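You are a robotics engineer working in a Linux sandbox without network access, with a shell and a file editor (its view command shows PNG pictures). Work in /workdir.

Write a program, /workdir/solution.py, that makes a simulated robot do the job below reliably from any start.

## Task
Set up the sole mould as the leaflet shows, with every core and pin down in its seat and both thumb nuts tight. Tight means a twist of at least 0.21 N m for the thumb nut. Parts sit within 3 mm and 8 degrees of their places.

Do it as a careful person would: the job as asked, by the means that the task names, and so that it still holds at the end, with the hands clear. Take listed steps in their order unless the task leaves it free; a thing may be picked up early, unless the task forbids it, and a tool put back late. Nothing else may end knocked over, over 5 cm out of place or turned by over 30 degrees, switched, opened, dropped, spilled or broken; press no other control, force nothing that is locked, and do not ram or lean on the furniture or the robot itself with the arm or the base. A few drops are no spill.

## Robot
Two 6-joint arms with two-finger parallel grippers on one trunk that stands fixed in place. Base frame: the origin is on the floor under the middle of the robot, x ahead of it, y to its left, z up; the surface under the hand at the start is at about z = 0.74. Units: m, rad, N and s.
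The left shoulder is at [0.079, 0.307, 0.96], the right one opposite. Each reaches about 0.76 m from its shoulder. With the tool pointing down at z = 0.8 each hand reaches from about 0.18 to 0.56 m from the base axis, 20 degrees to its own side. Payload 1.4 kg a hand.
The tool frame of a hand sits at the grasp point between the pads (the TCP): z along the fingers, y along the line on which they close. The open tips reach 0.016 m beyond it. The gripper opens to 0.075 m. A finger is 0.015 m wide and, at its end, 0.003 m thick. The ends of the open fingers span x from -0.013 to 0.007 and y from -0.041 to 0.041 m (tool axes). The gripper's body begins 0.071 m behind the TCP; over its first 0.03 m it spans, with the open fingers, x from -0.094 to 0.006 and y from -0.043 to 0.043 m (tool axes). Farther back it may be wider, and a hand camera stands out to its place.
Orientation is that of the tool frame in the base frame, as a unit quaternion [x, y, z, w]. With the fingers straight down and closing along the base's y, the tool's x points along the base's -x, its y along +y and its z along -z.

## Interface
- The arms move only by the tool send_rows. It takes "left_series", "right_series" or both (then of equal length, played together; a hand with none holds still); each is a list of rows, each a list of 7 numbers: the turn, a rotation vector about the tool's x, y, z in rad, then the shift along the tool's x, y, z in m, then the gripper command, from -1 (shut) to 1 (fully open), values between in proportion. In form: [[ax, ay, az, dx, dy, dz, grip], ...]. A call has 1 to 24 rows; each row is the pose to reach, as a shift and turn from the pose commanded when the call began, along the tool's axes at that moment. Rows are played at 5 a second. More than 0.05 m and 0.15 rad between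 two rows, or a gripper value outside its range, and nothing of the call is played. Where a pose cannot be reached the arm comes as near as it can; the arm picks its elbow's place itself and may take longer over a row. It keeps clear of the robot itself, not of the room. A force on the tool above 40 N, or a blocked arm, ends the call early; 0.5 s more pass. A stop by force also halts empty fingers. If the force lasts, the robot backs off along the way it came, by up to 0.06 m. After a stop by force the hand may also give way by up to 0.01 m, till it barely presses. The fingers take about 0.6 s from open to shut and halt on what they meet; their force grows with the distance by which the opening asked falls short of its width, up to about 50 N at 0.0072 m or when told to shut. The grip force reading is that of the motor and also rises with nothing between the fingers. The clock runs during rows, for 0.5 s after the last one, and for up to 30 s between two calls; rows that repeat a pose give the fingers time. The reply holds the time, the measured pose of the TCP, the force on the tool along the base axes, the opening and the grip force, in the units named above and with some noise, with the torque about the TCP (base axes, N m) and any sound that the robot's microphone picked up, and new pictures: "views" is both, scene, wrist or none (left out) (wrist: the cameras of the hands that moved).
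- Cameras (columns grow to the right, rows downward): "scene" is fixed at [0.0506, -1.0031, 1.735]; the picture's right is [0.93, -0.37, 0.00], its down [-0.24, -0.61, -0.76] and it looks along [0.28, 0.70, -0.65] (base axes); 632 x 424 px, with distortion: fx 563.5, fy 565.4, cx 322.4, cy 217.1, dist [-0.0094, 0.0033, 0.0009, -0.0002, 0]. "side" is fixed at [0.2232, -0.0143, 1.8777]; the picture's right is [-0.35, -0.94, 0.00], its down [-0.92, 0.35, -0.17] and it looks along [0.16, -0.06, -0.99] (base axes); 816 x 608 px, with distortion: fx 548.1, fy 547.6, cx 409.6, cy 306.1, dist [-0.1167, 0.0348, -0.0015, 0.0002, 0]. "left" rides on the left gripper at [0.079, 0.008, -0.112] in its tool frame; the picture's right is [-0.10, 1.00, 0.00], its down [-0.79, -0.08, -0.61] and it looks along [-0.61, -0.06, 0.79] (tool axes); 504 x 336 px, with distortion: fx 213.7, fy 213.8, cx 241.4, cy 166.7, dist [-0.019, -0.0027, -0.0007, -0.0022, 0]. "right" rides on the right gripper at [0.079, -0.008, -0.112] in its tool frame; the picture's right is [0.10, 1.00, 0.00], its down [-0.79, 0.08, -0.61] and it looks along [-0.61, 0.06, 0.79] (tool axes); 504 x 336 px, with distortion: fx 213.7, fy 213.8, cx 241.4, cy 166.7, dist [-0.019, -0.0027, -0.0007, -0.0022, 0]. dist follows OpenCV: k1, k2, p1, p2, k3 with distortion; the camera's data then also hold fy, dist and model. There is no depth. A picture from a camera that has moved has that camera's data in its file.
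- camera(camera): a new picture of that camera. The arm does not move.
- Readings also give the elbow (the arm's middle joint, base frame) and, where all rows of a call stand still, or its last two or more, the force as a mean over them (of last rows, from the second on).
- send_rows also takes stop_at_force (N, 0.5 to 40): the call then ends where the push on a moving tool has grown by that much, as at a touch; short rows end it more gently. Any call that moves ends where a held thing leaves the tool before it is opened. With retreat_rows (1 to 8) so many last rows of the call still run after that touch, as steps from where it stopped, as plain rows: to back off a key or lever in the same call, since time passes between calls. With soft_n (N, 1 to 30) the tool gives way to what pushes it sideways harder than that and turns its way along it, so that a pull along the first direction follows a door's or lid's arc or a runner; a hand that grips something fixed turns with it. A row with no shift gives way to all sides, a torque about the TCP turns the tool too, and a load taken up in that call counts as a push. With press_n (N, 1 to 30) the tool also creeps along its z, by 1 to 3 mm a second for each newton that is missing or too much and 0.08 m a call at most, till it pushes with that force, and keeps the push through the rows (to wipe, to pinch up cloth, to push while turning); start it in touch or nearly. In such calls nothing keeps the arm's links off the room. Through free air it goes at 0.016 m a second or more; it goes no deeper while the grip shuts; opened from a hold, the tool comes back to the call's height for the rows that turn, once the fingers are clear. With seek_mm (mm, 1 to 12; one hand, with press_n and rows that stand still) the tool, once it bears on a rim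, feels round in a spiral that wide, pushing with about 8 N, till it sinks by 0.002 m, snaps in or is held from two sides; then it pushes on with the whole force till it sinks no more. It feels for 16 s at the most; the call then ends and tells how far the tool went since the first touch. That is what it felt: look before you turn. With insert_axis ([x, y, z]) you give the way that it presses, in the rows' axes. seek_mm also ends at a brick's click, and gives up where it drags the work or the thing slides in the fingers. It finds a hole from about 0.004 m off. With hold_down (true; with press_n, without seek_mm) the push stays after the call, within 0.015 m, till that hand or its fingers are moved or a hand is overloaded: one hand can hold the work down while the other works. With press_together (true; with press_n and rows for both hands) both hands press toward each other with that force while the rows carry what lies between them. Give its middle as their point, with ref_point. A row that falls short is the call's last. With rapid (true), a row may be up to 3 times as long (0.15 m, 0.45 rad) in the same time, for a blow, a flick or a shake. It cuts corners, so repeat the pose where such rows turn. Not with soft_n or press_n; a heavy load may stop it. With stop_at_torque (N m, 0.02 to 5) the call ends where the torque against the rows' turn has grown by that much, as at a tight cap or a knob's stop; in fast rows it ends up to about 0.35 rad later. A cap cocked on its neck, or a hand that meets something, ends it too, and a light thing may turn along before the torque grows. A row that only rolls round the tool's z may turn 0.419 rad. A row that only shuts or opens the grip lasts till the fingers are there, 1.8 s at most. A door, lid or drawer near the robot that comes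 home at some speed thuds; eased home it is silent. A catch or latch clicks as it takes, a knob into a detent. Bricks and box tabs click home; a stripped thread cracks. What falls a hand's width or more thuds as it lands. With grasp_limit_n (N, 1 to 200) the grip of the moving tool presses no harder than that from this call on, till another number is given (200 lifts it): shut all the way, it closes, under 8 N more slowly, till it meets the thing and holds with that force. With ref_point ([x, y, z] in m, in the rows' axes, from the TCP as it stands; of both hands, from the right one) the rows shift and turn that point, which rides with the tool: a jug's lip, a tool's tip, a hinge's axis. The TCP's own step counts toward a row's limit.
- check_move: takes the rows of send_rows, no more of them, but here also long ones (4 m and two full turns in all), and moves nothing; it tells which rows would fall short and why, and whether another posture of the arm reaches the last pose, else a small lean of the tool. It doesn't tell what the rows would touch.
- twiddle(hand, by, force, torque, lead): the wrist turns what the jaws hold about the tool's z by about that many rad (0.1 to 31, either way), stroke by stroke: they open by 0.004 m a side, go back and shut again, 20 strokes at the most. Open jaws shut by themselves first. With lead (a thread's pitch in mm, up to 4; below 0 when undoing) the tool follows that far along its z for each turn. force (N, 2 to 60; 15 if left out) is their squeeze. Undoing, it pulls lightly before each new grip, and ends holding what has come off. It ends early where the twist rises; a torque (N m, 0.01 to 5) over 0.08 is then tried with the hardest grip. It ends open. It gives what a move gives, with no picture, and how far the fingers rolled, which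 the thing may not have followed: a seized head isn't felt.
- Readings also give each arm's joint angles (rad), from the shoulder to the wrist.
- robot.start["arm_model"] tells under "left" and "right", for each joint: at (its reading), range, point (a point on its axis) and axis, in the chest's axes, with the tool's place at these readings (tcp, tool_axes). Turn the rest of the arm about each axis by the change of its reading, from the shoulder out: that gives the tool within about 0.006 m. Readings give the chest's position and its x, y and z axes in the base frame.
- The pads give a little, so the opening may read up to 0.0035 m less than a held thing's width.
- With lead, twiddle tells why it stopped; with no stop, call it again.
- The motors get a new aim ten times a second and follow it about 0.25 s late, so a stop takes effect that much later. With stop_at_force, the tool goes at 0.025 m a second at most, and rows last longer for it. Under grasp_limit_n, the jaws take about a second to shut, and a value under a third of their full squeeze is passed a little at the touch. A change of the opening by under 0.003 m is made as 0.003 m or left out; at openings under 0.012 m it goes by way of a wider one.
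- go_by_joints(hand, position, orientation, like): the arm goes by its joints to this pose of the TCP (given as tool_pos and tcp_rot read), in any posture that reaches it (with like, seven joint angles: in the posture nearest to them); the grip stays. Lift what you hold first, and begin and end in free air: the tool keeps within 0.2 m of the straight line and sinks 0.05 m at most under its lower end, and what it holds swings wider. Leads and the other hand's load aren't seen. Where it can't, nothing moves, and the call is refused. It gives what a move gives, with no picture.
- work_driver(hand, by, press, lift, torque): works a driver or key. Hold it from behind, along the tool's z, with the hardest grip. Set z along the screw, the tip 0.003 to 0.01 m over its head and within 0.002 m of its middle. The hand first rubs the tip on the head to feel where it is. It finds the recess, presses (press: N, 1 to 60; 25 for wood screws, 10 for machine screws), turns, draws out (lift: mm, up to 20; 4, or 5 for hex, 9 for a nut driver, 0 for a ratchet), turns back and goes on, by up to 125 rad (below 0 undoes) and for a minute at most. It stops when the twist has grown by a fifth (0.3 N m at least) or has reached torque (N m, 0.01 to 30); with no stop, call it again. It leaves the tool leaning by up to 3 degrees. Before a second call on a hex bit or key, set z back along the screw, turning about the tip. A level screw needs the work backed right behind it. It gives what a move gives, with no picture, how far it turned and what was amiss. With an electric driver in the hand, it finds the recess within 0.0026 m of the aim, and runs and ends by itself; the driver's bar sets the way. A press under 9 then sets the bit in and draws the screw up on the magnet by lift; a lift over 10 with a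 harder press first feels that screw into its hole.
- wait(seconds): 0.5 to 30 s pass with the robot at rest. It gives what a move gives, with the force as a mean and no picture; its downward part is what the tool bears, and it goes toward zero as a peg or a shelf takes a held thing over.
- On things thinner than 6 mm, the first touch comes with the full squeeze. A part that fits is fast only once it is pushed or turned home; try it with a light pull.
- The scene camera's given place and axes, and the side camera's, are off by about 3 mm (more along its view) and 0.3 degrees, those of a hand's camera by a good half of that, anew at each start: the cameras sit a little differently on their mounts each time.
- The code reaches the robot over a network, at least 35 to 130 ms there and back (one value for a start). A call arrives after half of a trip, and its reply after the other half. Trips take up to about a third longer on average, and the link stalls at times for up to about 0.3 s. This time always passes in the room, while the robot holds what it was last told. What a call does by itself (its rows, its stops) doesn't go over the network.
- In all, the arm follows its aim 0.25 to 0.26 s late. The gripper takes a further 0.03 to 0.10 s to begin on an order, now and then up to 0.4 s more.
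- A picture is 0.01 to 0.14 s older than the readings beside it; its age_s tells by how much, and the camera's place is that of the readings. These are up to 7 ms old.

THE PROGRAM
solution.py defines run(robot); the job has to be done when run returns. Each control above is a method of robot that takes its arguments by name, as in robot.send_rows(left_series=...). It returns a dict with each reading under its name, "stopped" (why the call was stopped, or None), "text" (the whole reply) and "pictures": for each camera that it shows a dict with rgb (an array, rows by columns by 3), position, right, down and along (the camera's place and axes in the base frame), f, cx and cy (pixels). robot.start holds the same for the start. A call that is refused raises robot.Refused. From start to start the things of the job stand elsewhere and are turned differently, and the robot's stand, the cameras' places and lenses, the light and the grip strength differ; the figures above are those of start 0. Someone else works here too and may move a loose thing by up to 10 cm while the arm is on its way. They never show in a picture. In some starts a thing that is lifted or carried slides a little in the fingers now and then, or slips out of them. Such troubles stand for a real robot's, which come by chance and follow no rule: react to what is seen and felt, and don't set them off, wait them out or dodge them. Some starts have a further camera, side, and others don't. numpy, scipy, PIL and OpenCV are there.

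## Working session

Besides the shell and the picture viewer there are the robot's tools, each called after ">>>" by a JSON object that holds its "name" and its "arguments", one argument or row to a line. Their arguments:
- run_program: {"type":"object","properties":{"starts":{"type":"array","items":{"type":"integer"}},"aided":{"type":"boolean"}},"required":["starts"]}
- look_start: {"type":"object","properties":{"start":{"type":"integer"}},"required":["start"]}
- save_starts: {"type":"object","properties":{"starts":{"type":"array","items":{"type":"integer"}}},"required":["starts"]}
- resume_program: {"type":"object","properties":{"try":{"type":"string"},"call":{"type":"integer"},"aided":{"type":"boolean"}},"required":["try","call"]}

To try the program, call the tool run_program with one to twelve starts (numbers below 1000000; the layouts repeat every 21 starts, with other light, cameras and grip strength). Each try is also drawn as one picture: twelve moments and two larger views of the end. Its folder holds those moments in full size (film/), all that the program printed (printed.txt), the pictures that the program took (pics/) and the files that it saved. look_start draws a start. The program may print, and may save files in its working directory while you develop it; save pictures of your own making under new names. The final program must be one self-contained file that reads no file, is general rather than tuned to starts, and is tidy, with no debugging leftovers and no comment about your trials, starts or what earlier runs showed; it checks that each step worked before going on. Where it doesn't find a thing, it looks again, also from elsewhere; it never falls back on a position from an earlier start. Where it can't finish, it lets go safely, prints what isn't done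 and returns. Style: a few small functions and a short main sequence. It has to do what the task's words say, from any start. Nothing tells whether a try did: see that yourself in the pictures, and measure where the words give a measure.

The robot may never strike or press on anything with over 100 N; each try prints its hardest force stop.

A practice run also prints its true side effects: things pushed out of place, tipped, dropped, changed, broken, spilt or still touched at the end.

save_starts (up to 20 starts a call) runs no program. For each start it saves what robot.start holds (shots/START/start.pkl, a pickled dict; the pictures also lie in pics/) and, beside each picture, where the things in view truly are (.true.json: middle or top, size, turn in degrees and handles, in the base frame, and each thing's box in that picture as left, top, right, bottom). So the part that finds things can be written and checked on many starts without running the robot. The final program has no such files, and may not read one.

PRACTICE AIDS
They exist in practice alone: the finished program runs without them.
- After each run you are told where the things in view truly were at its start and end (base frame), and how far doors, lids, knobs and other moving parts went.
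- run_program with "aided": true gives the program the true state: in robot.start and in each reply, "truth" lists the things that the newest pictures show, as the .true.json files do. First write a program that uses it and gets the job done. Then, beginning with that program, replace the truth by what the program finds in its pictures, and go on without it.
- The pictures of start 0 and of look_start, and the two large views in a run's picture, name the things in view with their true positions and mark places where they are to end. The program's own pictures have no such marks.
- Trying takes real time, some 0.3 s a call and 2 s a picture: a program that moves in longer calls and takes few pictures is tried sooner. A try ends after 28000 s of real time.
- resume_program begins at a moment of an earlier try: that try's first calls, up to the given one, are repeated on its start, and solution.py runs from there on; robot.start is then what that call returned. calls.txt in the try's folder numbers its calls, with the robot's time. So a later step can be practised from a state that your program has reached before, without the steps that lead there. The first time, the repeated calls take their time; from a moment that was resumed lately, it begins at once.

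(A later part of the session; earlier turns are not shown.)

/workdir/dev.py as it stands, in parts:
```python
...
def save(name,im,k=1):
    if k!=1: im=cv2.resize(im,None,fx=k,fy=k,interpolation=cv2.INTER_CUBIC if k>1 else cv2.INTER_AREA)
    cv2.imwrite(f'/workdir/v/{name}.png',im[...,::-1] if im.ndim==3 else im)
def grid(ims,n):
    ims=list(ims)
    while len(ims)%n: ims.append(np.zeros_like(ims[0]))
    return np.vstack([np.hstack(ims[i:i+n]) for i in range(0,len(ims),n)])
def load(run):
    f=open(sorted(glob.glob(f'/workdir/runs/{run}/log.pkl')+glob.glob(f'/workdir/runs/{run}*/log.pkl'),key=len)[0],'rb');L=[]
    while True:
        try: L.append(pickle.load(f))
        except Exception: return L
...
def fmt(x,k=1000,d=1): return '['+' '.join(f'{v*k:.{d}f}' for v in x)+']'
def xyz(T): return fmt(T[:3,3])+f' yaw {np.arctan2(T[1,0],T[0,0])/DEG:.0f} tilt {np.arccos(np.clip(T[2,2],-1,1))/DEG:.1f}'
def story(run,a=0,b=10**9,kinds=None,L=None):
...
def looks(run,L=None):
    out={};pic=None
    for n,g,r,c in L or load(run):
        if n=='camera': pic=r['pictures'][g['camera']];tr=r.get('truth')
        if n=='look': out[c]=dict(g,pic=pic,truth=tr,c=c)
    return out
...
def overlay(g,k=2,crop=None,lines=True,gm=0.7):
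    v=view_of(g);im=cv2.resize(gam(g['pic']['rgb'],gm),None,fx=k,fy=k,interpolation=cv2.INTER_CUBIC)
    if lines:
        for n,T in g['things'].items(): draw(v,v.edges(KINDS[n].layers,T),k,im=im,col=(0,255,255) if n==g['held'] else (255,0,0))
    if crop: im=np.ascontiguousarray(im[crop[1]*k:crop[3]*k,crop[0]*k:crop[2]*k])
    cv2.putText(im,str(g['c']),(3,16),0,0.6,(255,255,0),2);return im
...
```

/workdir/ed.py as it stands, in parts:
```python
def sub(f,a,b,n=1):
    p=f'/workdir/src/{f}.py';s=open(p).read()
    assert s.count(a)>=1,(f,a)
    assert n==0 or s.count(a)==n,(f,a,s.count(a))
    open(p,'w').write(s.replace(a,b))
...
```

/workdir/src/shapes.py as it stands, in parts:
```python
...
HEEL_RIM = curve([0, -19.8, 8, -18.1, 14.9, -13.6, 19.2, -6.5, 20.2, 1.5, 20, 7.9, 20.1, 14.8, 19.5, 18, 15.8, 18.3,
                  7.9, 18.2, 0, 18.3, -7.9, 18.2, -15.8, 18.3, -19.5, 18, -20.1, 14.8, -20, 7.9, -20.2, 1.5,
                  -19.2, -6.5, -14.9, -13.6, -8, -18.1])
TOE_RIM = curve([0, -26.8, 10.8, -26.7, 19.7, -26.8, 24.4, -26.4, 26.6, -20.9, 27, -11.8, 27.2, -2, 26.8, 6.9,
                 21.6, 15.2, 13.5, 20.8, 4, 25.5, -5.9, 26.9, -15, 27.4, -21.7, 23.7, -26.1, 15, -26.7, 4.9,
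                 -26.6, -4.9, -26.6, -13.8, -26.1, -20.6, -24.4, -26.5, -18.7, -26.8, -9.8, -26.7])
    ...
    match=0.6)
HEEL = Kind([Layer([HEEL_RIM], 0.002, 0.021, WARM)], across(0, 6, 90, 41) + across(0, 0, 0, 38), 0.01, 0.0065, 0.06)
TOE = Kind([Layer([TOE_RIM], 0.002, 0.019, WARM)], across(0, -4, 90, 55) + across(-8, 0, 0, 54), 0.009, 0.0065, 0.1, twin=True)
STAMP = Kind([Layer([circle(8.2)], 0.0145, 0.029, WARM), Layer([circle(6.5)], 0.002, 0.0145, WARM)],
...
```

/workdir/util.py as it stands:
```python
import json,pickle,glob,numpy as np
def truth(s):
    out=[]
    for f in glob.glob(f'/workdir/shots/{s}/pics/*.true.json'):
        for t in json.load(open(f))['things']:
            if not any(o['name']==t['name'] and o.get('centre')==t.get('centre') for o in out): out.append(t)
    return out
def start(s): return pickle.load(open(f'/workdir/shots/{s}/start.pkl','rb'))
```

```bash
cd /workdir; cat dev.py ed.py; cat exp/fric.py; ls exp tries 2>/dev/null | head -80
```

```text
import sys,os,glob,json,pickle,time
sys.path.insert(0,'/workdir')
from util import *
for _f in ('kin','log','shapes','vision','world','arm','plan','job'):
    if os.path.exists(f'/workdir/src/{_f}.py'): exec(compile(open(f'/workdir/src/{_f}.py').read(),f'src/{_f}.py','exec'))
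np.set_printoptions(suppress=True,linewidth=200,precision=4)
def raw(v): return np.clip(v.rgb,0,255).astype(np.uint8)
def ortho(v,T,xr,yr,res):
    xs=np.arange(xr[0],xr[1],res);ys=np.arange(yr[1],yr[0],-res)
    X,Y=np.meshgrid(xs,ys)
    uv=v.project(apply(T,np.stack([X,Y,0*X],-1))).astype(np.float32)
    return cv2.remap(raw(v),uv[...,0],uv[...,1],cv2.INTER_CUBIC)
def save(name,im,k=1):
    if k!=1: im=cv2.resize(im,None,fx=k,fy=k,interpolation=cv2.INTER_CUBIC if k>1 else cv2.INTER_AREA)
    cv2.imwrite(f'/workdir/v/{name}.png',im[...,::-1] if im.ndim==3 else im)
def grid(ims,n):
    ims=list(ims)
    while len(ims)%n: ims.append(np.zeros_like(ims[0]))
    return np.vstack([np.hstack(ims[i:i+n]) for i in range(0,len(ims),n)])
def load(run):
    f=open(sorted(glob.glob(f'/workdir/runs/{run}/log.pkl')+glob.glob(f'/workdir/runs/{run}*/log.pkl'),key=len)[0],'rb');L=[]
    while True:
        try: L.append(pickle.load(f))
        except Exception: return L
gam=lambda im,g=0.6:(255*(im/255.)**g).astype(np.uint8)
def draw(v,E,k=3,g=0.7,col=(255,0,0),im=None):
    if im is None: im=cv2.resize(gam(raw(v),g),None,fx=k,fy=k,interpolation=cv2.INTER_CUBIC)
    at=v.project(E[:,:3]);at=at[lookup(v.blocked,at)==0]
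    for u in np.rint((at+0.5)*k-0.5).astype(int):
        if 0<=u[0]<im.shape[1] and 0<=u[1]<im.shape[0]: im[u[1]:u[1]+1+(k>3),u[0]:u[0]+1+(k>3)]=col
    return im
class Fake:
    def __init__(s,st): s.start=st
def true_world(s):
    w=World(Fake(start(s)));w.put(w.plate,flat(0.579,-0.05,TABLE,-np.pi/2));tr=truth(s)
    key=lambda n:'heel' if 'heel' in n else 'nut' if 'nut' in n else n.replace('mould ','')
    for t in w.things[1:]:
        if t.parent is None:
            for o in tr:
                if key(o['name'])==key(t.name): w.put(t,flat(*o['centre'][:2],TABLE,o['yaw']*DEG));tr.remove(o);break
    return w
def lean_of(H): return np.arctan2(-H[2,0],-H[2,2])/DEG
def fmt(x,k=1000,d=1): return '['+' '.join(f'{v*k:.{d}f}' for v in x)+']'
def xyz(T): return fmt(T[:3,3])+f' yaw {np.arctan2(T[1,0],T[0,0])/DEG:.0f} tilt {np.arccos(np.clip(T[2,2],-1,1))/DEG:.1f}'
def story(run,a=0,b=10**9,kinds=None,L=None):
    for n,g,r,c in L or load(run):
        if not a<=c<=b: continue
        if r and r.get('stopped'): print(c,'STOPPED',r['stopped'])
        if r and n!='start':
            for k in r:
                if 'sound' in k or 'heard' in k: print(c,k,r[k])
        if kinds and n not in kinds.split(): continue
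        if n=='learn': print(c,n,g['thing'],f"sur {g['surprise']:.0f} sh {g['share']:.2f} len {g['length']:.0f}",fmt(g['motion']))
        elif n=='state': print(c,n,g['hand'][0],fmt(g['tool'][:3,3]),'q',fmt(g['q'],1000,0),'lag',fmt(g['aim']-g['rest'],1000,0),f"{g['opening']*1000:.1f}")
        elif n=='plan': print(c,n,g['thing'],g['hand'],f"lean {lean_of(g['hold']):.0f} head {g['grip'][2]/DEG:.0f} cost {g['cost']:.1f}",g['final'])
        elif n=='look': print(c,n,g['hand'],g['seen'])
        elif r is None and n!='send':
            print(c,n,*[f'{k}='+(xyz(v) if getattr(v,'shape',0)==(4,4) else fmt(v) if isinstance(v,np.ndarray) else f'{v:.3g}' if isinstance(v,float) else str(v)) for k,v in g.items() if k not in('weighted','q','hand','held')])
KINDS={t.name:t.kind for t in list_seats(None,None)};KINDS.update({'plate':PLATE,'pin rack':RACK})
def looks(run,L=None):
    out={};pic=None
    for n,g,r,c in L or load(run):
        if n=='camera': pic=r['pictures'][g['camera']];tr=r.get('truth')
        if n=='look': out[c]=dict(g,pic=pic,truth=tr,c=c)
    return out
def view_of(g):
    v=View(g['pic']);v.T=g['cam'];v.blocked=hand_mask(v,g['tool'],g['opening']);return v
def overlay(g,k=2,crop=None,lines=True,gm=0.7):
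    v=view_of(g);im=cv2.resize(gam(g['pic']['rgb'],gm),None,fx=k,fy=k,interpolation=cv2.INTER_CUBIC)
    if lines:
        for n,T in g['things'].items(): draw(v,v.edges(KINDS[n].layers,T),k,im=im,col=(0,255,255) if n==g['held'] else (255,0,0))
    if crop: im=np.ascontiguousarray(im[crop[1]*k:crop[3]*k,crop[0]*k:crop[2]*k])
    cv2.putText(im,str(g['c']),(3,16),0,0.6,(255,255,0),2);return im
KEY=lambda n:next(k for k in ['heel','left toe','right toe','stamp','strap','bush','left ring','right ring','nut','rack','plate',''] if k in n.replace('mould ',''))
MID={'heel':(0,-0.0005,.0105),'left toe':(0,0,.0095),'right toe':(0,0,.0095),'stamp':(0,0,.0145),'strap':(0,0,.015),'bush':(0,0,.014),'left ring':(0,-0.0018,.009),'right ring':(0,-0.0018,.009),'nut':(0,0,.0075),'rack':(0,0,0.01)}
def true_of(g,name,T=None):
    T=g['things'][name] if T is None else T;p=apply(flat(0.579,-0.05,TABLE,-np.pi/2)@inv(g['things']['plate'])@T,MID[KEY(name)]);C=[o for o in g['truth'] or [] if KEY(o['name'])==KEY(name) and 'centre' in o]
    if C:
        o=min(C,key=lambda o:np.linalg.norm(o['centre']-p));return o,np.array(o['centre'])-p
    return None,None
def heldstory(run,L=None,a=0,b=10**9):
    last=None;LK=looks(run,L)
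    for c,g in LK.items():
        if g['held'] and a<=c<=b:
            o,d=true_of(g,g['held']);T=g['things'][g['held']]
            if g['held']!=last: print();print(g['held'],end=': ');prev=None
            last=g['held']
            if o is None: print(c,'none',end=' | ');continue
            cur=np.r_[d*1000,(o['tilt']-np.arccos(min(1,T[2,2]))/DEG)/1.5]
            if prev is None or np.abs(cur-prev).max()>1.3: print(c,fmt(d),f"t{o['tilt']:.0f}/{np.arccos(min(1,T[2,2]))/DEG:.0f}",end=' | ');prev=cur
    print()
def sub(f,a,b,n=1):
    p=f'/workdir/src/{f}.py';s=open(p).read()
    assert s.count(a)>=1,(f,a)
    assert n==0 or s.count(a)==n,(f,a,s.count(a))
    open(p,'w').write(s.replace(a,b))
def fn(f,name,new):
    """replaces a function or method"""
    import ast
    p=f'/workdir/src/{f}.py';s=open(p).read();L=s.split('\n')
    N=[n for n in ast.walk(ast.parse(s)) if isinstance(n,(ast.FunctionDef,ast.ClassDef)) and n.name==name]
    assert len(N)==1,(name,len(N));n=N[0]
    a=min([n.lineno]+[d.lineno for d in n.decorator_list])-1;b=n.end_lineno
    if not new:
        while L[a-1]=='': a-=1
    open(p,'w').write('\n'.join(L[:a]+(new.strip('\n').split('\n') if new else [])+L[b:]))
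exec(open('/workdir/dev.py').read())
rows=[];nud=[]
for r in RUNS:
    L=load(r);S=None
    for n,g,rr,c in L:
        if n=='send': S=g
        if n=='nudge': nud.append(dict(g,run=r))
        if n=='state' and S is not None:
            A=S['aims']
            if len(A)>=4 and np.allclose(A[-1],A[-2]) and not np.allclose(A[0],A[-1]) and (g['tool'][2,3]>0.812 or not g['held']):
                rows.append(dict(run=r,hand=g['hand'],q=g['q'],q0=S['q'],A=A,held=g['held'],c=c))
            S=None
def grav(hand,q):
    F=joint_frames(hand,q);T=forward(hand,q);P=[(F[1,:3,3]+F[2,:3,3])/2,(F[2,:3,3]+F[3,:3,3])/2,F[4,:3,3],apply(F[5],[0.06,0,0])]
    return sum(m*9.81*jacobian(hand,q,p)[2]*(np.arange(6)<=k) for m,p,k in zip([1.3,1.0,0.6,0.8],P,[1,2,3,5]))
kinds=['heel','toe','stamp','strap','bush','ring','nut']
for j in range(6):
    X=[];y=[];R=[]
    for w in rows:
        d=w['A'][-2,j]-w['A'][-4,j];mv=w['q'][j]-w['q0'][j]
        if abs(mv)<0.02 or d*mv<=0 or abs(d)<0.002: continue
        s=np.sign(mv);G=grav(w['hand'],w['q'])[j];pay=jacobian(w['hand'],w['q'],forward(w['hand'],w['q'])[:3,3])[2,j]*9.81/STIFFNESS[j]
        X.append([1,G,s,s*abs(G)]+[pay*(k in (w['held'] or '')) for k in kinds]);y.append((w['A'][-1,j]-w['q'][j])*1000);R.append(w['run']+w['hand'][0])
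    X=np.array(X);y=np.array(y);R=np.array(R);wt=np.ones(len(y))
    for _ in range(5):
        c=np.linalg.solve(X.T*wt@X+1e-7*np.eye(X.shape[1]),X.T@(wt*y));e=y-X@c;wt=1/(1+(e/8)**2)
    print('J',j+1,len(y),'off,G,band,bandG',c[:4].round(2),'mass',c[4:].round(0),'G range',X[:,1].min().round(1),X[:,1].max().round(1),'res',np.percentile(e*X[:,2],[5,25,50,75,95]).round(1))
    print('    ',{k[-8:]:round(float(np.median((e*X[:,2])[R==k])),1) for k in sorted(set(R))})
for j in range(6):
    D=np.array([[g['dq'][j],g['got'][j],g['extra'][j]] for g in nud if g['dq'][j]!=0])*1000
    for sg in (1,-1):
        d=D[D[:,0]*sg>0]*sg;k=KICK[j]*1000+d[:,0]/KICK_GAIN[j]+d[:,2];o=np.argsort(k)
        print('J',j+1,sg,len(d),' | '.join(f"k{k[i].mean():.0f} want {d[i,0].mean():.1f} got {np.median(d[i,1]):.1f}±{d[i,1].std():.1f}" for i in np.array_split(o,5) if len(i)))
exp:
a3.py
all_items.pkl
avg.py
ba.py
ba2.py
base.py
c1.py
cal_items.pkl
cores.py
e1.py
e2.py
e3.py
e4.py
err.py
err2.py
finger.py
finger2.py
fric.py
geo1.py
plans.py
plate.py
plate2.py
plate_avg.npy
plate_items.pkl
plate_th.npy
poses.pkl
rack.py
ring.py
rows.pkl
side_avg.npy
```

```bash
cd /workdir; ls runs | tail -20; cat util.py; (echo "RUNS=['010_start0','010_start10','010_start4','010_start6','010_start14','010_start2']"; cat exp/fric.py)|python3 -
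```

```text
004_start0
005_start2
005_start32
005_start9
006_start1
006_start7
007_start3
007_start5
008_start12
008_start4
008_start6
009_start12
009_start4
009_start6
010_start0
010_start10
010_start14
010_start2
010_start4
010_start6
import json,pickle,glob,numpy as np
def truth(s):
    out=[]
    for f in glob.glob(f'/workdir/shots/{s}/pics/*.true.json'):
        for t in json.load(open(f))['things']:
            if not any(o['name']==t['name'] and o.get('centre')==t.get('centre') for o in out): out.append(t)
    return out
def start(s): return pickle.load(open(f'/workdir/shots/{s}/start.pkl','rb'))
J 1 802 off,G,band,bandG [0.33 0.   7.63 0.  ] mass [0. 0. 0. 0. 0. 0. 0.] G range 0.0 0.0 res [-4.6 -1.3  0.2  1.4  3.5]
     {'_start0l': -2.6, '_start0r': 1.3, 'start10l': 1.2, 'start10r': 0.2, 'start14l': -0.4, 'start14r': -2.2, '_start2l': 0.2, '_start2r': -1.1, '_start4l': 0.7, '_start4r': 0.1, '_start6l': 0.9, '_start6r': 1.1}
J 2 1259 off,G,band,bandG [-0.36  0.48  9.86  2.15] mass [230. 444. 108.  45. 101. 239.  30.] G range -13.6 -4.2 res [-15.   -3.1  -0.1   3.3  10.8]
     {'_start0l': -1.9, '_start0r': 2.1, 'start10l': 1.2, 'start10r': -1.4, 'start14l': -1.3, 'start14r': 2.1, '_start2l': -0.1, '_start2r': -1.7, '_start4l': 1.9, '_start4r': 1.1, '_start6l': -2.5, '_start6r': 0.4}
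J 3 1356 off,G,band,bandG [-5.16 -0.63 24.55 -1.55] mass [355. 289.  -6.   7. 171. 276.  28.] G range -5.9 -2.3 res [-32.5  -5.4  -0.2   4.6  18.3]
     {'_start0l': -0.2, '_start0r': -2.1, 'start10l': 2.9, 'start10r': -0.0, 'start14l': -0.8, 'start14r': 1.4, '_start2l': -0.9, '_start2r': -1.0, '_start4l': 0.3, '_start4r': -3.3, '_start6l': -2.7, '_start6r': 2.0}
J 4 1335 off,G,band,bandG [-0.52  1.71 18.47  3.43] mass [171. 401. 208.  62.  35. 380.  49.] G range -1.4 0.5 res [-27.2  -4.9  -0.1   4.5  13.3]
     {'_start0l': -2.1, '_start0r': 0.8, 'start10l': -2.7, 'start10r': 1.7, 'start14l': 2.2, 'start14r': -1.7, '_start2l': 0.6, '_start2r': 0.6, '_start4l': 4.8, '_start4r': -3.8, '_start6l': -0.7, '_start6r': -2.1}
J 5 682 off,G,band,bandG [-0.2   2.86 18.17  6.9 ] mass [ 191.  458.  -93.  140. -411.   11.  165.] G range -0.2 0.3 res [-6.  -2.1 -0.   2.2  5.9]
     {'_start0l': -3.2, '_start0r': 0.1, 'start10l': 0.7, 'start10r': -3.7, 'start14l': -0.4, 'start14r': 0.1, '_start2l': 1.1, '_start2r': 3.0, '_start4l': 2.5, '_start4r': 0.9, '_start6l': 0.5, '_start6r': -1.6}
J 6 1007 off,G,band,bandG [-0.88  0.   15.44  0.  ] mass [ 1073.   310. -3202.   709.  3807.   206. -1043.] G range -0.0 0.0 res [-7.4 -2.5 -0.   2.6  8.5]
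     {'_start0l': 0.5, '_start0r': 2.4, 'start10l': -0.7, 'start10r': 0.1, 'start14l': -1.2, 'start14r': -0.2, '_start2l': 1.2, '_start2r': -0.3, '_start4l': -1.6, '_start4r': 0.9, '_start6l': -2.7, '_start6r': 0.4}
J 1 1 42 k2164 want 4.7 got 2.6±1.9 | k2169 want 5.8 got 5.8±2.0 | k2172 want 7.1 got 8.0±1.9 | k2175 want 8.0 got 9.0±2.1 | k2209 want 15.5 got -0.1±8.0
J 1 -1 50 k2168 want 5.4 got 6.2±2.1 | k2173 want 7.0 got 6.3±1.3 | k2177 want 7.6 got 6.7±2.6 | k2179 want 8.4 got 6.9±2.8 | k2187 want 9.7 got 4.8±3.6
J 2 1 184 k1807 want 5.0 got 4.1±7.7 | k1813 want 6.6 got 1.7±7.0 | k1817 want 8.2 got 2.8±11.1 | k1821 want 8.8 got 1.2±7.8 | k1832 want 13.6 got 5.8±13.4
J 2 -1 301 k1809 want 5.7 got 1.2±6.4 | k1819 want 7.4 got 1.7±12.4 | k1829 want 8.3 got 1.3±9.4 | k1842 want 10.2 got 3.2±7.0 | k1858 want 11.7 got 6.3±9.8
J 3 1 47 k2028 want 13.7 got -15.3±19.0 | k2035 want 17.2 got -25.4±13.3 | k2044 want 20.9 got -15.5±8.4 | k2059 want 24.1 got -16.0±8.9 | k2073 want 27.7 got -9.5±7.6
J 3 -1 4 k2023 want 11.3 got 14.1±0.0 | k2023 want 11.3 got 16.5±0.0 | k2058 want 29.0 got -2.5±0.0 | k2070 want 29.9 got 46.5±0.0
J 4 1 147 k1802 want 5.3 got 5.0±8.5 | k1819 want 5.9 got 6.2±9.0 | k1830 want 7.5 got 14.0±9.7 | k1844 want 10.7 got 12.8±12.7 | k1869 want 17.1 got 21.2±16.1
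J 4 -1 435 k1816 want 4.9 got 1.6±7.4 | k1839 want 8.3 got 5.3±14.5 | k1863 want 13.1 got 7.9±14.7 | k1896 want 20.4 got 3.7±20.5 | k1936 want 23.7 got 2.5±16.7
J 5 1 137 k1660 want 3.1 got 1.8±2.6 | k1671 want 4.9 got 2.9±2.9 | k1679 want 6.6 got 7.6±5.2 | k1689 want 7.7 got 4.7±5.8 | k1708 want 11.0 got 11.8±6.8
J 5 -1 181 k1661 want 2.9 got 0.8±2.7 | k1671 want 5.1 got 2.5±3.2 | k1681 want 6.3 got 2.3±4.8 | k1708 want 13.2 got 3.8±8.5 | k1745 want 22.8 got -4.3±2.2
J 6 1 252 k1953 want 2.0 got 2.3±3.4 | k1958 want 2.7 got 2.9±2.9 | k1962 want 4.1 got 4.6±3.3 | k1971 want 7.1 got 8.3±3.0 | k1991 want 13.5 got 14.4±5.2
J 6 -1 345 k1956 want 2.2 got 2.3±2.2 | k1963 want 4.1 got 4.0±3.4 | k1975 want 6.6 got 3.4±4.7 | k1992 want 10.5 got 4.8±5.6 | k2018 want 14.8 got 6.1±6.9
```

View /workdir/start0/pics/000_side.png

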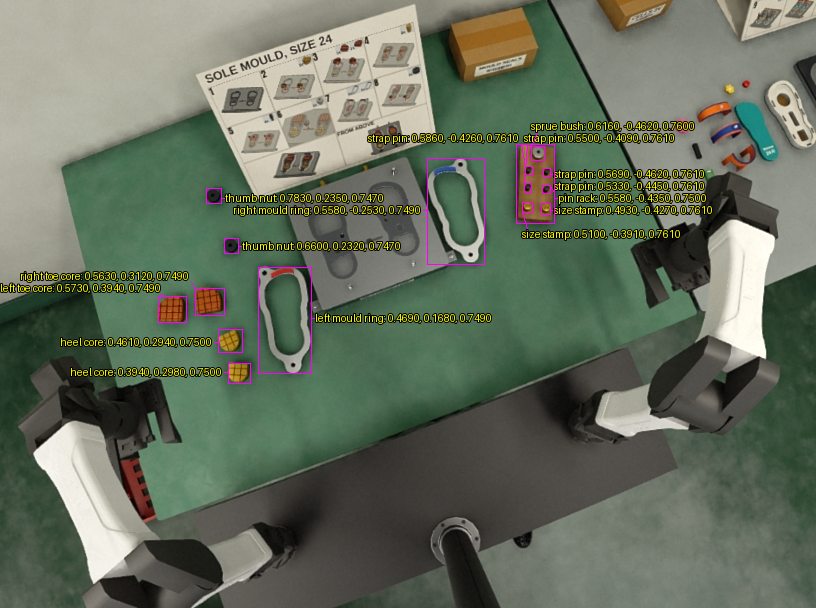

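```bash
cd /workdir; python3 - <<'E'
exec(open('ed.py').read())
sub('shapes','0.01, 0.0065, 0.06)','0.01, 0.006, 0.22)')
sub('shapes','0.009, 0.0065, 0.1, twin','0.009, 0.006, 0.41, twin')
exec(open('dev.py').read())
for n,R in (('heel',HEEL_RIM),('toe',TOE_RIM)):
    m=cv2.moments(np.float32(R*1000));print(n,m['m00'],m['m10']/m['m00'],m['m01']/m['m00'])
for s in (0,10,4,6,14,2):
    print('=====',s);story(f'010_start{s}',kinds='trouble')
E
```

```text
heel 1322.606919066517 -7.77191224579237e-16 1.2994412968924753
toe 2573.3918196287377 -0.7836670588717999 -1.8836336546673786
===== 0
192 STOPPED stopped in row 9 (left hand): the held thing left the tool; the commanded pose is now the measured one
193 trouble thing=right toe core text=the left arm stopped: stopped in row 9 (left hand): the held thing left the tool; the commanded pose is now the measured one
540 STOPPED stopped in row 7 (right hand): the held thing left the tool; the commanded pose is now the measured one
541 trouble thing=sprue bush text=the right arm stopped: stopped in row 7 (right hand): the held thing left the tool; the commanded pose is now the measured one
578 trouble thing=sprue bush text=it is nowhere to be seen
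614 trouble thing=sprue bush text=it is nowhere to be seen
650 trouble thing=sprue bush text=it is nowhere to be seen
686 trouble thing=sprue bush text=it is nowhere to be seen
1008 trouble thing=left thumb nut text=it is not where it was
1173 STOPPED stopped in row 11 (right hand): the held thing left the tool; the commanded pose is now the measured one
1174 trouble thing=left thumb nut text=the right arm stopped: stopped in row 11 (right hand): the held thing left the tool; the commanded pose is now the measured one
===== 10
88 STOPPED stopped in row 8 (left hand): the held thing left the tool; the commanded pose is now the measured one
89 trouble thing=right heel core text=the left arm stopped: stopped in row 8 (left hand): the held thing left the tool; the commanded pose is now the measured one
354 trouble thing=right toe core text=the right arm stopped: out of reach
392 trouble thing=right toe core text=it is nowhere to be seen
428 trouble thing=right toe core text=it is nowhere to be seen
464 trouble thing=right toe core text=it is nowhere to be seen
656 trouble thing=left ring text=it is not where it was
664 trouble thing=left ring text=it is not where it was
671 trouble thing=left ring text=it is not where it was
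680 trouble thing=left ring text=it is not where it was
688 trouble thing=left ring text=it is not where it was
717 trouble thing=left thumb nut text=it is not where it was
742 trouble thing=left thumb nut text=it is not where it was
767 trouble thing=left thumb nut text=it is not where it was
790 trouble thing=left thumb nut text=it is not where it was
813 trouble thing=left thumb nut text=it is not where it was
827 trouble thing=right thumb nut text=it is not where it was
850 trouble thing=right thumb nut text=the jaws didn't close on it
853 trouble thing=right thumb nut text=it is not where it was
881 trouble thing=right thumb nut text=the jaws didn't close on it
896 trouble thing=right thumb nut text=it is not where it was
===== 4
214 STOPPED stopped in row 8 (left hand): the held thing left the tool; the commanded pose is now the measured one
215 trouble thing=right toe core text=the left arm stopped: stopped in row 8 (left hand): the held thing left the tool; the commanded pose is now the measured one
383 trouble thing=right toe core text=it doesn't go into its seat
421 trouble thing=right toe core text=it is nowhere to be seen
457 trouble thing=right toe core text=it is nowhere to be seen
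1061 STOPPED stopped in row 10 (right hand): the held thing left the tool; the commanded pose is now the measured one
1062 trouble thing=left thumb nut text=the right arm stopped: stopped in row 10 (right hand): the held thing left the tool; the commanded pose is now the measured one
===== 6
341 trouble thing=right toe core text=it doesn't go into its seat
379 trouble thing=right toe core text=it is nowhere to be seen
415 trouble thing=right toe core text=it is nowhere to be seen
451 trouble thing=right toe core text=it is nowhere to be seen
737 trouble thing=right thumb nut text=it is not where it was
742 trouble thing=right thumb nut text=it is not where it was
747 trouble thing=right thumb nut text=it is not where it was
752 trouble thing=right thumb nut text=it is not where it was
762 trouble thing=right thumb nut text=it is not where it was
818 trouble thing=left thumb nut text=it doesn't go into its seat
929 STOPPED stopped in row 14 (right hand): the held thing left the tool; the commanded pose is now the measured one
930 trouble thing=left thumb nut text=the right arm stopped: stopped in row 14 (right hand): the held thing left the tool; the commanded pose is now the measured one
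937 STOPPED stopped in row 12 (right hand): the held thing left the tool; the commanded pose is now the measured one
938 trouble thing=left thumb nut text=the right arm stopped: stopped in row 12 (right hand): the held thing left the tool; the commanded pose is now the measured one
945 STOPPED stopped in row 12 (right hand): the held thing left the tool; the commanded pose is now the measured one
946 trouble thing=left thumb nut text=the right arm stopped: stopped in row 12 (right hand): the held thing left the tool; the commanded pose is now the measured one
953 STOPPED stopped in row 12 (right hand): the held thing left the tool; the commanded pose is now the measured one
954 trouble thing=left thumb nut text=the right arm stopped: stopped in row 12 (right hand): the held thing left the tool; the commanded pose is now the measured one
===== 14
327 trouble thing=right toe core text=it doesn't go into its seat
365 trouble thing=right toe core text=it is nowhere to be seen
401 trouble thing=right toe core text=it is nowhere to be seen
437 trouble thing=right toe core text=it is nowhere to be seen
609 trouble thing=right strap pin of the left sole text=the right arm stopped: out of reach
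616 trouble thing=right strap pin of the left sole text=no grip reaches it
616 trouble thing=right strap pin of the left sole text=no grip reaches it
616 trouble thing=right strap pin of the left sole text=no grip reaches it
616 trouble thing=right strap pin of the left sole text=no grip reaches it
805 trouble thing=right ring text=it is not where it was
939 STOPPED stopped in row 13 (left hand): the held thing left the tool; the commanded pose is now the measured one
940 trouble thing=left thumb nut text=the left arm stopped: stopped in row 13 (left hand): the held thing left the tool; the commanded pose is now the measured one
997 trouble thing=right thumb nut text=it is not where it was
===== 2
184 trouble thing=right toe core text=it is not where it was
186 trouble thing=right toe core text=it is not where it was
343 trouble thing=right toe core text=it doesn't go into its seat
381 trouble thing=right toe core text=it is nowhere to be seen
390 trouble thing=left size stamp text=it is not where it was
415 trouble thing=left size stamp text=it is not where it was
440 trouble thing=left size stamp text=it is not where it was
465 trouble thing=left size stamp text=it is not where it was
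490 trouble thing=left size stamp text=it is not where it was
765 STOPPED stopped in row 19 (left hand): the arm was blocked; the commanded pose is now the measured one
766 trouble thing=left thumb nut text=the left arm stopped: stopped in row 19 (left hand): the arm was blocked; the commanded pose is now the measured one
769 trouble thing=left thumb nut text=it is not where it was
780 trouble thing=left thumb nut text=the right arm stopped: out of reach
801 trouble thing=left thumb nut text=it is not where it was
813 STOPPED stopped in row 5 (left hand): the arm was blocked; the commanded pose is now the measured one
814 trouble thing=right thumb nut text=the left arm stopped: stopped in row 5 (left hand): the arm was blocked; the commanded pose is now the measured one
1143 trouble thing=right thumb nut text=the right arm stopped: out of reach
1144 heard thud
```

```bash
cd /workdir; python3 - <<'E'
exec(open('dev.py').read())
ims=[]
for s,cs in ((10,(656,717,827)),(2,(184,390)),(6,(737,)),(14,(805,997))):
    L=load(f'010_start{s}');LK=looks(None,L)
    for c in cs:
        print('=====',s,c);story(None,c-9,c,'plan learn miss detect trouble',L)
        k=max(k for k in LK if k<=c);ims.append(overlay(LK[k],2,(100,30,400,260)))
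save('a',grid(ims,3))
E
```

```text
===== 10 656
648 learn plate sur 3 sh 0.61 len 2094 [0.5 -0.9 0.0 0.2 0.1 -1.6]
650 learn plate sur 2 sh 0.68 len 1993 [0.6 -0.8 -0.1 1.0 -0.1 -1.2]
651 detect thing=left ring T=[678.4 154.7 738.0] yaw -87 tilt 0.1 score=0.998
654 learn plate sur 3 sh 0.61 len 1227 [-0.8 0.7 0.8 -1.1 -2.3 -2.3]
654 learn left thumb nut sur 0 sh 0.99 len 74 [-0.1 0.1 0.1 0.1 0.1 0.2]
654 detect thing=left ring T=[676.3 158.9 740.2] yaw -87 tilt 0.0 score=0.94
654 learn left ring sur 0 sh 0.94 len 604 [-0.2 0.0 0.1 -0.5 0.5 0.0]
654 plan left ring left lean 31 head 94 cost 1.8 True
656 miss thing=plate share=0.227 length=213
656 miss thing=left ring share=0.11 length=700
656 miss thing=left thumb nut share=0 length=88.1
656 miss thing=right thumb nut share=0.00635 length=82.3
656 detect thing=left ring T=[735.3 133.6 737.8] yaw 83 tilt 0.0 score=0.205
656 trouble thing=left ring text=it is not where it was
===== 10 717
708 learn plate sur 3 sh 0.65 len 1501 [-0.7 0.1 -0.3 -0.1 1.6 1.4]
710 learn plate sur 7 sh 0.60 len 1366 [-0.5 1.4 -0.2 -2.2 0.8 1.9]
712 learn plate sur 10 sh 0.69 len 2098 [0.7 -1.0 -0.3 -4.1 0.1 -3.0]
714 learn plate sur 3 sh 0.67 len 2454 [0.4 -1.0 -0.5 -3.2 -0.2 -1.2]
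714 plan left thumb nut left lean 49 head 30 cost 4.4 False
717 miss thing=left thumb nut share=0.012 length=171
717 miss thing=right thumb nut share=0 length=166
717 detect thing=left thumb nut T=[961.4 400.1 742.0] yaw 127 tilt 0.0 score=0.467
717 trouble thing=left thumb nut text=it is not where it was
===== 10 827
819 learn right thumb nut sur 24 sh 0.88 len 139 [1.2 2.6 1.6 0.0 -2.0 3.0]
821 learn right thumb nut sur 16 sh 0.72 len 142 [1.2 2.7 0.6 0.1 0.0 3.2]
823 miss thing=right thumb nut share=0.23 length=148
826 miss thing=plate share=0.562 length=672
827 miss thing=plate share=0.579 length=680
827 detect thing=right thumb nut T=[746.2 375.1 735.1] yaw -54 tilt 0.0 score=0.993
827 learn right thumb nut sur 0 sh 0.99 len 58 [-0.0 -0.0 -0.3 -0.3 0.6 -0.0]
827 trouble thing=right thumb nut text=it is not where it was
827 plan right thumb nut left lean 49 head 60 cost 3.4 True
===== 2 184
176 learn left toe core sur 1 sh 0.85 len 183 [0.9 -0.2 -0.6 -0.2 -0.6 -1.7]
176 learn left thumb nut sur 2 sh 0.86 len 82 [0.1 -0.8 -0.7 -0.6 1.7 -2.0]
176 learn right thumb nut sur 1 sh 0.86 len 71 [-0.2 -0.5 -0.4 0.9 0.9 -1.7]
178 learn left toe core sur 6 sh 0.86 len 186 [24.4 4.1 -0.2 -0.1 -1.7 14.4]
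178 learn left thumb nut sur 0 sh 0.87 len 79 [0.2 0.1 0.3 0.0 -0.7 0.1]
178 learn right thumb nut sur 0 sh 0.86 len 64 [0.2 0.0 0.2 -0.5 -0.3 0.2]
181 learn left toe core sur 1 sh 1.00 len 115 [0.8 -0.6 0.6 -0.2 -0.7 -0.2]
181 learn right toe core sur 0 sh 0.85 len 160 [-0.2 -0.3 -1.0 1.4 0.8 -2.6]
181 learn left thumb nut sur 0 sh 0.99 len 87 [-0.1 0.3 0.0 -0.1 0.2 0.9]
181 learn right thumb nut sur 0 sh 1.00 len 94 [0.0 -0.1 -0.0 -0.0 0.1 -0.2]
182 learn left toe core sur 0 sh 1.00 len 115 [0.1 -0.0 0.4 0.3 0.2 -2.6]
182 learn right toe core sur 0 sh 0.84 len 160 [0.1 -0.2 -0.7 1.0 0.2 -2.7]
182 learn left thumb nut sur 0 sh 0.99 len 87 [-0.0 0.2 0.1 -0.1 0.0 0.4]
182 learn right thumb nut sur 0 sh 1.00 len 94 [0.0 -0.0 0.0 -0.2 -0.1 -0.1]
182 plan right toe core left lean 16 head 90 cost 0.9 False
184 miss thing=plate share=0.161 length=428
184 miss thing=left toe core share=0.142 length=243
184 miss thing=right toe core share=0.248 length=215
184 miss thing=right thumb nut share=0 length=71.1
184 detect thing=right toe core T=[556.2 274.7 713.9] yaw -90 tilt 0.0 score=0.844
184 learn right toe core sur 39 sh 0.69 len 244 [8.0 -0.9 -19.0 -0.8 -5.1 -3.1]
184 trouble thing=right toe core text=it is not where it was
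184 plan right toe core left lean 1 head 0 cost 0.4 False
===== 2 390
381 learn right ring sur 1 sh 0.95 len 795 [-0.3 -1.1 -0.1 0.9 2.0 -0.7]
381 detect thing=right toe core T=[403.6 -415.0 741.3] yaw -10 tilt 0.0 score=0.485
381 trouble thing=right toe core text=it is nowhere to be seen
382 detect thing=pin rack T=[461.7 -412.8 741.2] yaw -100 tilt 0.1 score=0.668
384 learn right ring sur 1 sh 0.99 len 436 [-0.5 -0.0 -0.1 1.8 3.3 -0.4]
384 detect thing=pin rack T=[463.4 -414.1 740.9] yaw -99 tilt 0.1 score=0.963
384 learn pin rack sur 0 sh 0.96 len 555 [-0.1 -0.1 0.7 -1.1 1.3 -0.0]
384 plan left size stamp right lean 34 head 105 cost 2.0 True
386 learn plate sur 2 sh 0.58 len 900 [-1.7 -0.6 -2.1 -0.7 7.3 1.1]
386 learn pin rack sur 6 sh 0.77 len 807 [2.6 0.3 -0.7 0.9 0.6 3.0]
386 learn right ring sur 2 sh 0.93 len 628 [0.4 0.1 -0.6 0.6 2.7 2.4]
388 miss thing=plate share=0.578 length=803
388 learn pin rack sur 2 sh 0.68 len 640 [0.5 -0.7 -0.2 1.1 0.9 -2.1]
388 learn right ring sur 2 sh 0.96 len 478 [0.4 0.1 -0.3 1.0 3.9 1.6]
390 miss thing=plate share=0.475 length=709
390 miss thing=pin rack share=0.554 length=487
390 learn right ring sur 1 sh 0.98 len 364 [-0.3 -0.4 -0.4 0.3 1.2 -1.1]
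390 detect thing=pin rack T=[464.7 -413.6 739.5] yaw -99 tilt 0.1 score=0.568
390 trouble thing=left size stamp text=it is not where it was
===== 6 737
728 learn plate sur 1 sh 0.72 len 1231 [-0.2 -0.1 0.0 0.6 1.9 0.5]
730 learn plate sur 2 sh 0.63 len 1022 [0.3 0.3 0.2 -0.2 1.2 -0.7]
732 learn plate sur 24 sh 0.72 len 1762 [-0.8 -1.2 -0.9 -0.6 1.1 -3.7]
734 learn plate sur 1 sh 0.75 len 2298 [0.1 -0.1 -0.3 -0.7 -2.0 -1.3]
734 plan right thumb nut left lean 34 head 75 cost 2.0 True
737 miss thing=left thumb nut share=0.0781 length=146
737 miss thing=right thumb nut share=0.05 length=142
737 detect thing=right thumb nut T=[778.2 115.4 740.8] yaw 36 tilt 0.0 score=0.457
737 trouble thing=right thumb nut text=it is not where it was
===== 14 805
796 miss thing=plate share=0.503 length=962
796 learn left thumb nut sur 1 sh 0.85 len 99 [0.1 -0.5 -0.5 -1.0 0.6 -0.9]
798 learn plate sur 5 sh 0.67 len 1697 [-0.4 0.2 -0.8 2.0 1.4 -2.9]
798 learn left thumb nut sur 2 sh 0.84 len 100 [-0.6 0.4 0.1 0.3 0.0 1.6]
800 learn plate sur 4 sh 0.69 len 2140 [0.6 1.1 -0.6 0.3 1.3 0.4]
800 learn left thumb nut sur 2 sh 0.97 len 86 [-0.9 0.5 0.0 0.1 0.4 2.0]
800 plan right ring right lean 16 head 86 cost 0.8 True
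803 learn plate sur 1 sh 0.59 len 929 [-0.0 -0.7 0.0 -2.2 0.9 2.5]
803 learn pin rack sur 0 sh 0.97 len 406 [0.0 0.0 0.6 -1.4 -0.1 0.6]
803 learn right ring sur 2 sh 0.97 len 747 [0.6 0.1 -0.1 0.2 0.3 -1.1]
805 miss thing=plate share=0.566 length=700
805 learn pin rack sur 1 sh 0.97 len 393 [-0.2 0.7 -0.3 -0.5 0.7 1.4]
805 miss thing=right ring share=0.0958 length=856
805 detect thing=right ring T=[519.3 -290.8 739.6] yaw -104 tilt 0.0 score=0.967
805 learn right ring sur 1 sh 0.97 len 679 [0.5 -0.0 -0.4 -0.6 1.3 0.2]
805 trouble thing=right ring text=it is not where it was
805 plan right ring right lean 16 head 86 cost 0.8 True
===== 14 997
989 learn right thumb nut sur 2 sh 0.83 len 125 [0.4 0.6 0.5 0.2 -0.3 0.4]
991 miss thing=right thumb nut share=0.44 length=104
993 miss thing=right thumb nut share=0.548 length=90.9
996 learn plate sur 1 sh 0.82 len 1073 [-0.1 0.1 0.3 0.8 -1.9 -1.9]
997 learn plate sur 0 sh 0.81 len 1075 [0.0 0.2 0.0 1.1 -1.4 -0.8]
997 detect thing=right thumb nut T=[687.1 203.9 741.5] yaw 72 tilt 0.0 score=0.789
997 trouble thing=right thumb nut text=it is not where it was
```

View /workdir/v/a.png

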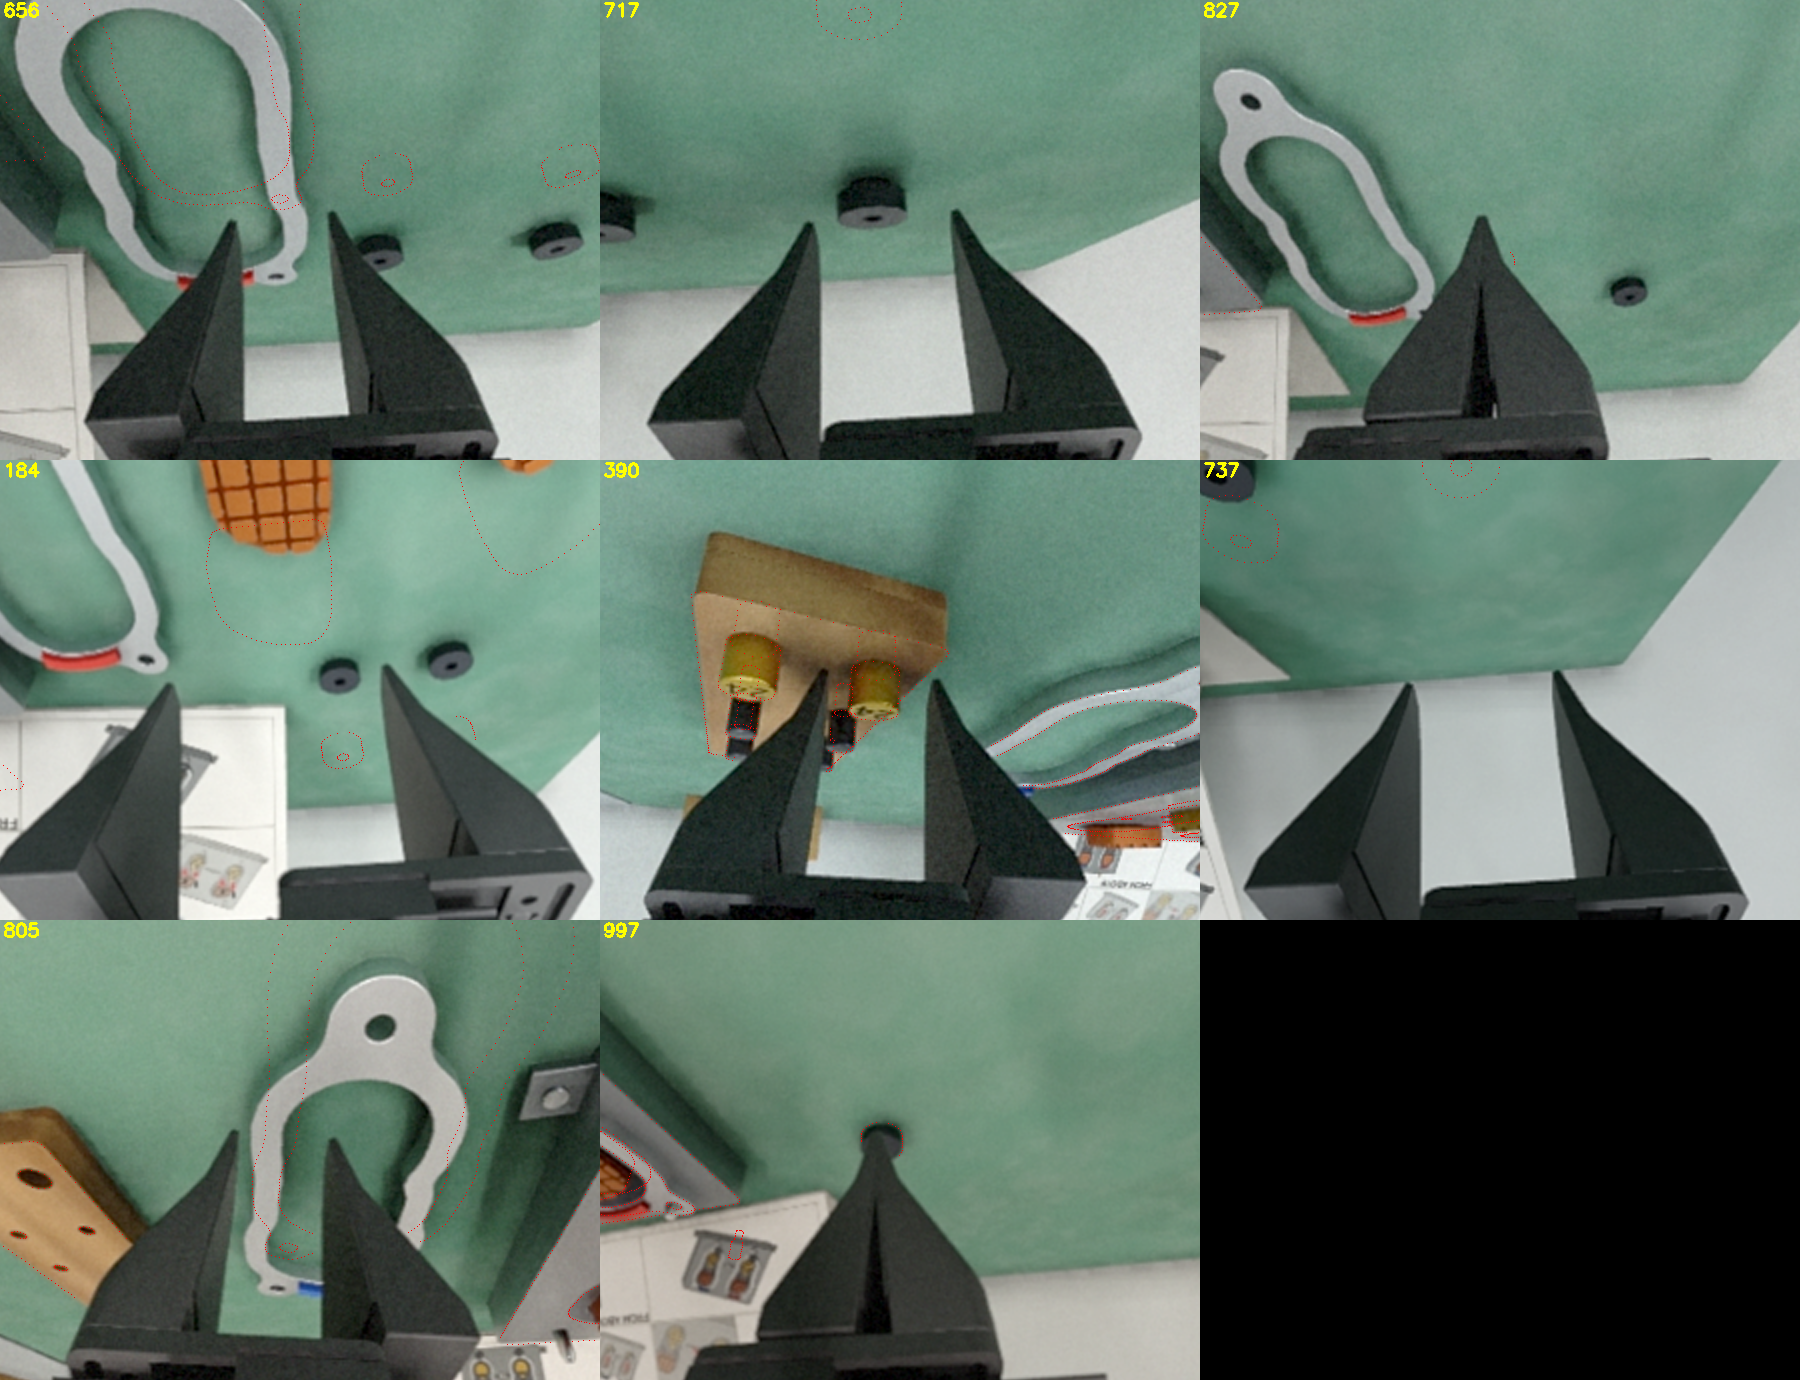

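```bash
cd /workdir; python3 - <<'E'
exec(open('dev.py').read())
for s,cs in ((10,(656,717)),(2,(184,)),(6,(737,)),(14,(805,))):
    L=load(f'010_start{s}');LK=looks(None,L)
    for c in cs:
        print('=====',s,c);story(None,c-2,c+1,'state',L)
        for n,g,r,k in L:
            if n=='send' and c-2<=k<c: print(' aims',len(g['aims']),[fmt(a,1000,0) for a in g['aims'][-4:]])
            if c-1<=k<=c and n=='send_rows': print(r['text'][:200])
        g=LK[c];print('look q',fmt(g['q'],1000,0),g['pic']['age_s'],g['pic']['position'],xyz(g['cam']))
        if s==14: print([ (o['centre'],o['yaw']) for k in (803,805) for o in LK[k]['truth'] if 'right mould ring' in o['name']])
E
```

```text
===== 10 656
655 state l [665.7 190.8 842.1] q [-198 1218 -1051 780 148 -275] lag [9 36 -25 27 19 -17] 31.0
 aims 7 ['[-192 1163 -941 809 125 -211]', '[-190 1226 -1042 807 156 -271]', '[-189 1249 -1079 807 167 -293]', '[-189 1249 -1079 807 167 -293]']
time_s: 900.5
left_tool_pos: [0.6755, 0.1896, 0.8497]
left_tcp_rot: [-0.059, 0.948, -0.003, 0.313]
left_ft_force: [-10.3, 2.2, -0.7]
left_moment: [-0.04, -0.06, -0.1]
left_grip_width: 0.031
left_grasp
look q [-198 1218 -1041 786 149 -277] 0.088 [0.5428 0.1843 0.8907] [535.3 185.5 890.2] yaw 92 tilt 109.8
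===== 10 717
715 state r [296.9 -420.2 932.7] q [-404 147 290 1131 5 -404] lag [-4 -15 14 19 13 -10] 24.1
716 state l [742.0 375.6 837.3] q [95 1333 -1111 408 65 -62] lag [-10 36 -38 24 21 -17] 47.0
 aims 20 ['[94 1333 -1115 449 84 -66]', '[87 1357 -1144 435 85 -76]', '[85 1365 -1154 431 85 -79]', '[85 1365 -1154 431 85 -79]']
time_s: 984.6
left_tool_pos: [0.7529, 0.3744, 0.8498]
left_tcp_rot: [-0.085, 0.887, 0.036, 0.453]
left_ft_force: [-9.6, 0.1, -0.3]
left_moment: [0.03, -0.07, -0.03]
left_grip_width: 0.047
left_grasp_f
look q [95 1328 -1103 404 65 -63] 0.08 [0.6168 0.3558 0.8525] [605.9 356.6 848.3] yaw 98 tilt 92.0
===== 2 184
183 state l [579.0 273.9 835.9] q [-58 1242 -1136 1281 37 -84] lag [-9 1 34 -26 19 15] 72.6
185 state l [539.1 286.8 832.9] q [-121 1107 -841 1411 7 1429] lag [-9 -31 -11 14 -20 15] 72.6
 aims 14 ['[-39 1218 -1071 1249 25 -161]', '[-60 1234 -1097 1253 48 -92]', '[-67 1239 -1106 1254 55 -69]', '[-67 1239 -1106 1254 55 -69]']
time_s: 295.1
left_tool_pos: [0.5801, 0.2726, 0.8349]
left_tcp_rot: [-0.015, 0.996, 0.012, 0.092]
left_ft_force: [2.9, -0.2, 0.1]
left_moment: [-0.07, 0.06, 0.04]
left_grip_width: 0.0726
left_grasp_fo
look q [-57 1243 -1138 1282 36 -83] 0.054 [0.4816 0.2747 0.9307] [473.2 283.6 927.0] yaw 85 tilt 127.9
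===== 6 737
735 state r [302.6 -423.7 933.0] q [-403 148 285 1132 4 -407] lag [-5 -16 19 18 14 -7] 24.1
736 state l [672.3 399.0 852.9] q [162 1272 -1160 870 -53 87] lag [-8 32 24 -17 -18 -10] 47.1
 aims 17 ['[163 1256 -1086 862 -69 89]', '[157 1288 -1126 854 -71 80]', '[154 1299 -1139 852 -71 77]', '[154 1299 -1139 852 -71 77]']
time_s: 957.3
left_tool_pos: [0.6722, 0.3948, 0.846]
left_tcp_rot: [-0.028, 0.956, 0.011, 0.291]
left_ft_force: [0.6, 0.6, 1.3]
left_moment: [0.04, 0.1, -0.01]
left_grip_width: 0.0471
left_grasp_force
look q [161 1268 -1151 865 -52 86] 0.047 [0.544  0.3938 0.8952] [542.9 399.2 895.3] yaw 89 tilt 106.0
===== 14 805
804 state r [441.2 -303.0 788.8] q [4 533 372 349 -93 285] lag [6 30 22 -20 -14 10] 30.5
806 state r [440.0 -304.6 839.9] q [-0 422 298 532 -91 284] lag [2 -23 -23 19 3 0] 30.5
 aims 8 ['[8 535 379 364 -103 293]', '[9 552 387 338 -106 295]', '[10 558 390 328 -107 295]', '[10 558 390 328 -107 295]']
time_s: 1087.8
left_tool_pos: [0.2992, 0.4191, 0.9315]
left_tcp_rot: [0.001, 1.0, 0.0, 0.001]
left_ft_force: [3.5, 0.5, 0.4]
left_moment: [0.08, -0.05, 0.01]
left_grip_width: 0.024
left_grasp_force: 0
look q [6 534 371 348 -94 288] 0.027 [ 0.3396 -0.2769  0.8704] [337.6 -276.9 874.0] yaw 77 tilt 125.9
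[([0.467, -0.269, 0.749], -104.0), ([0.523, -0.29, 0.749], -103.0)]
```

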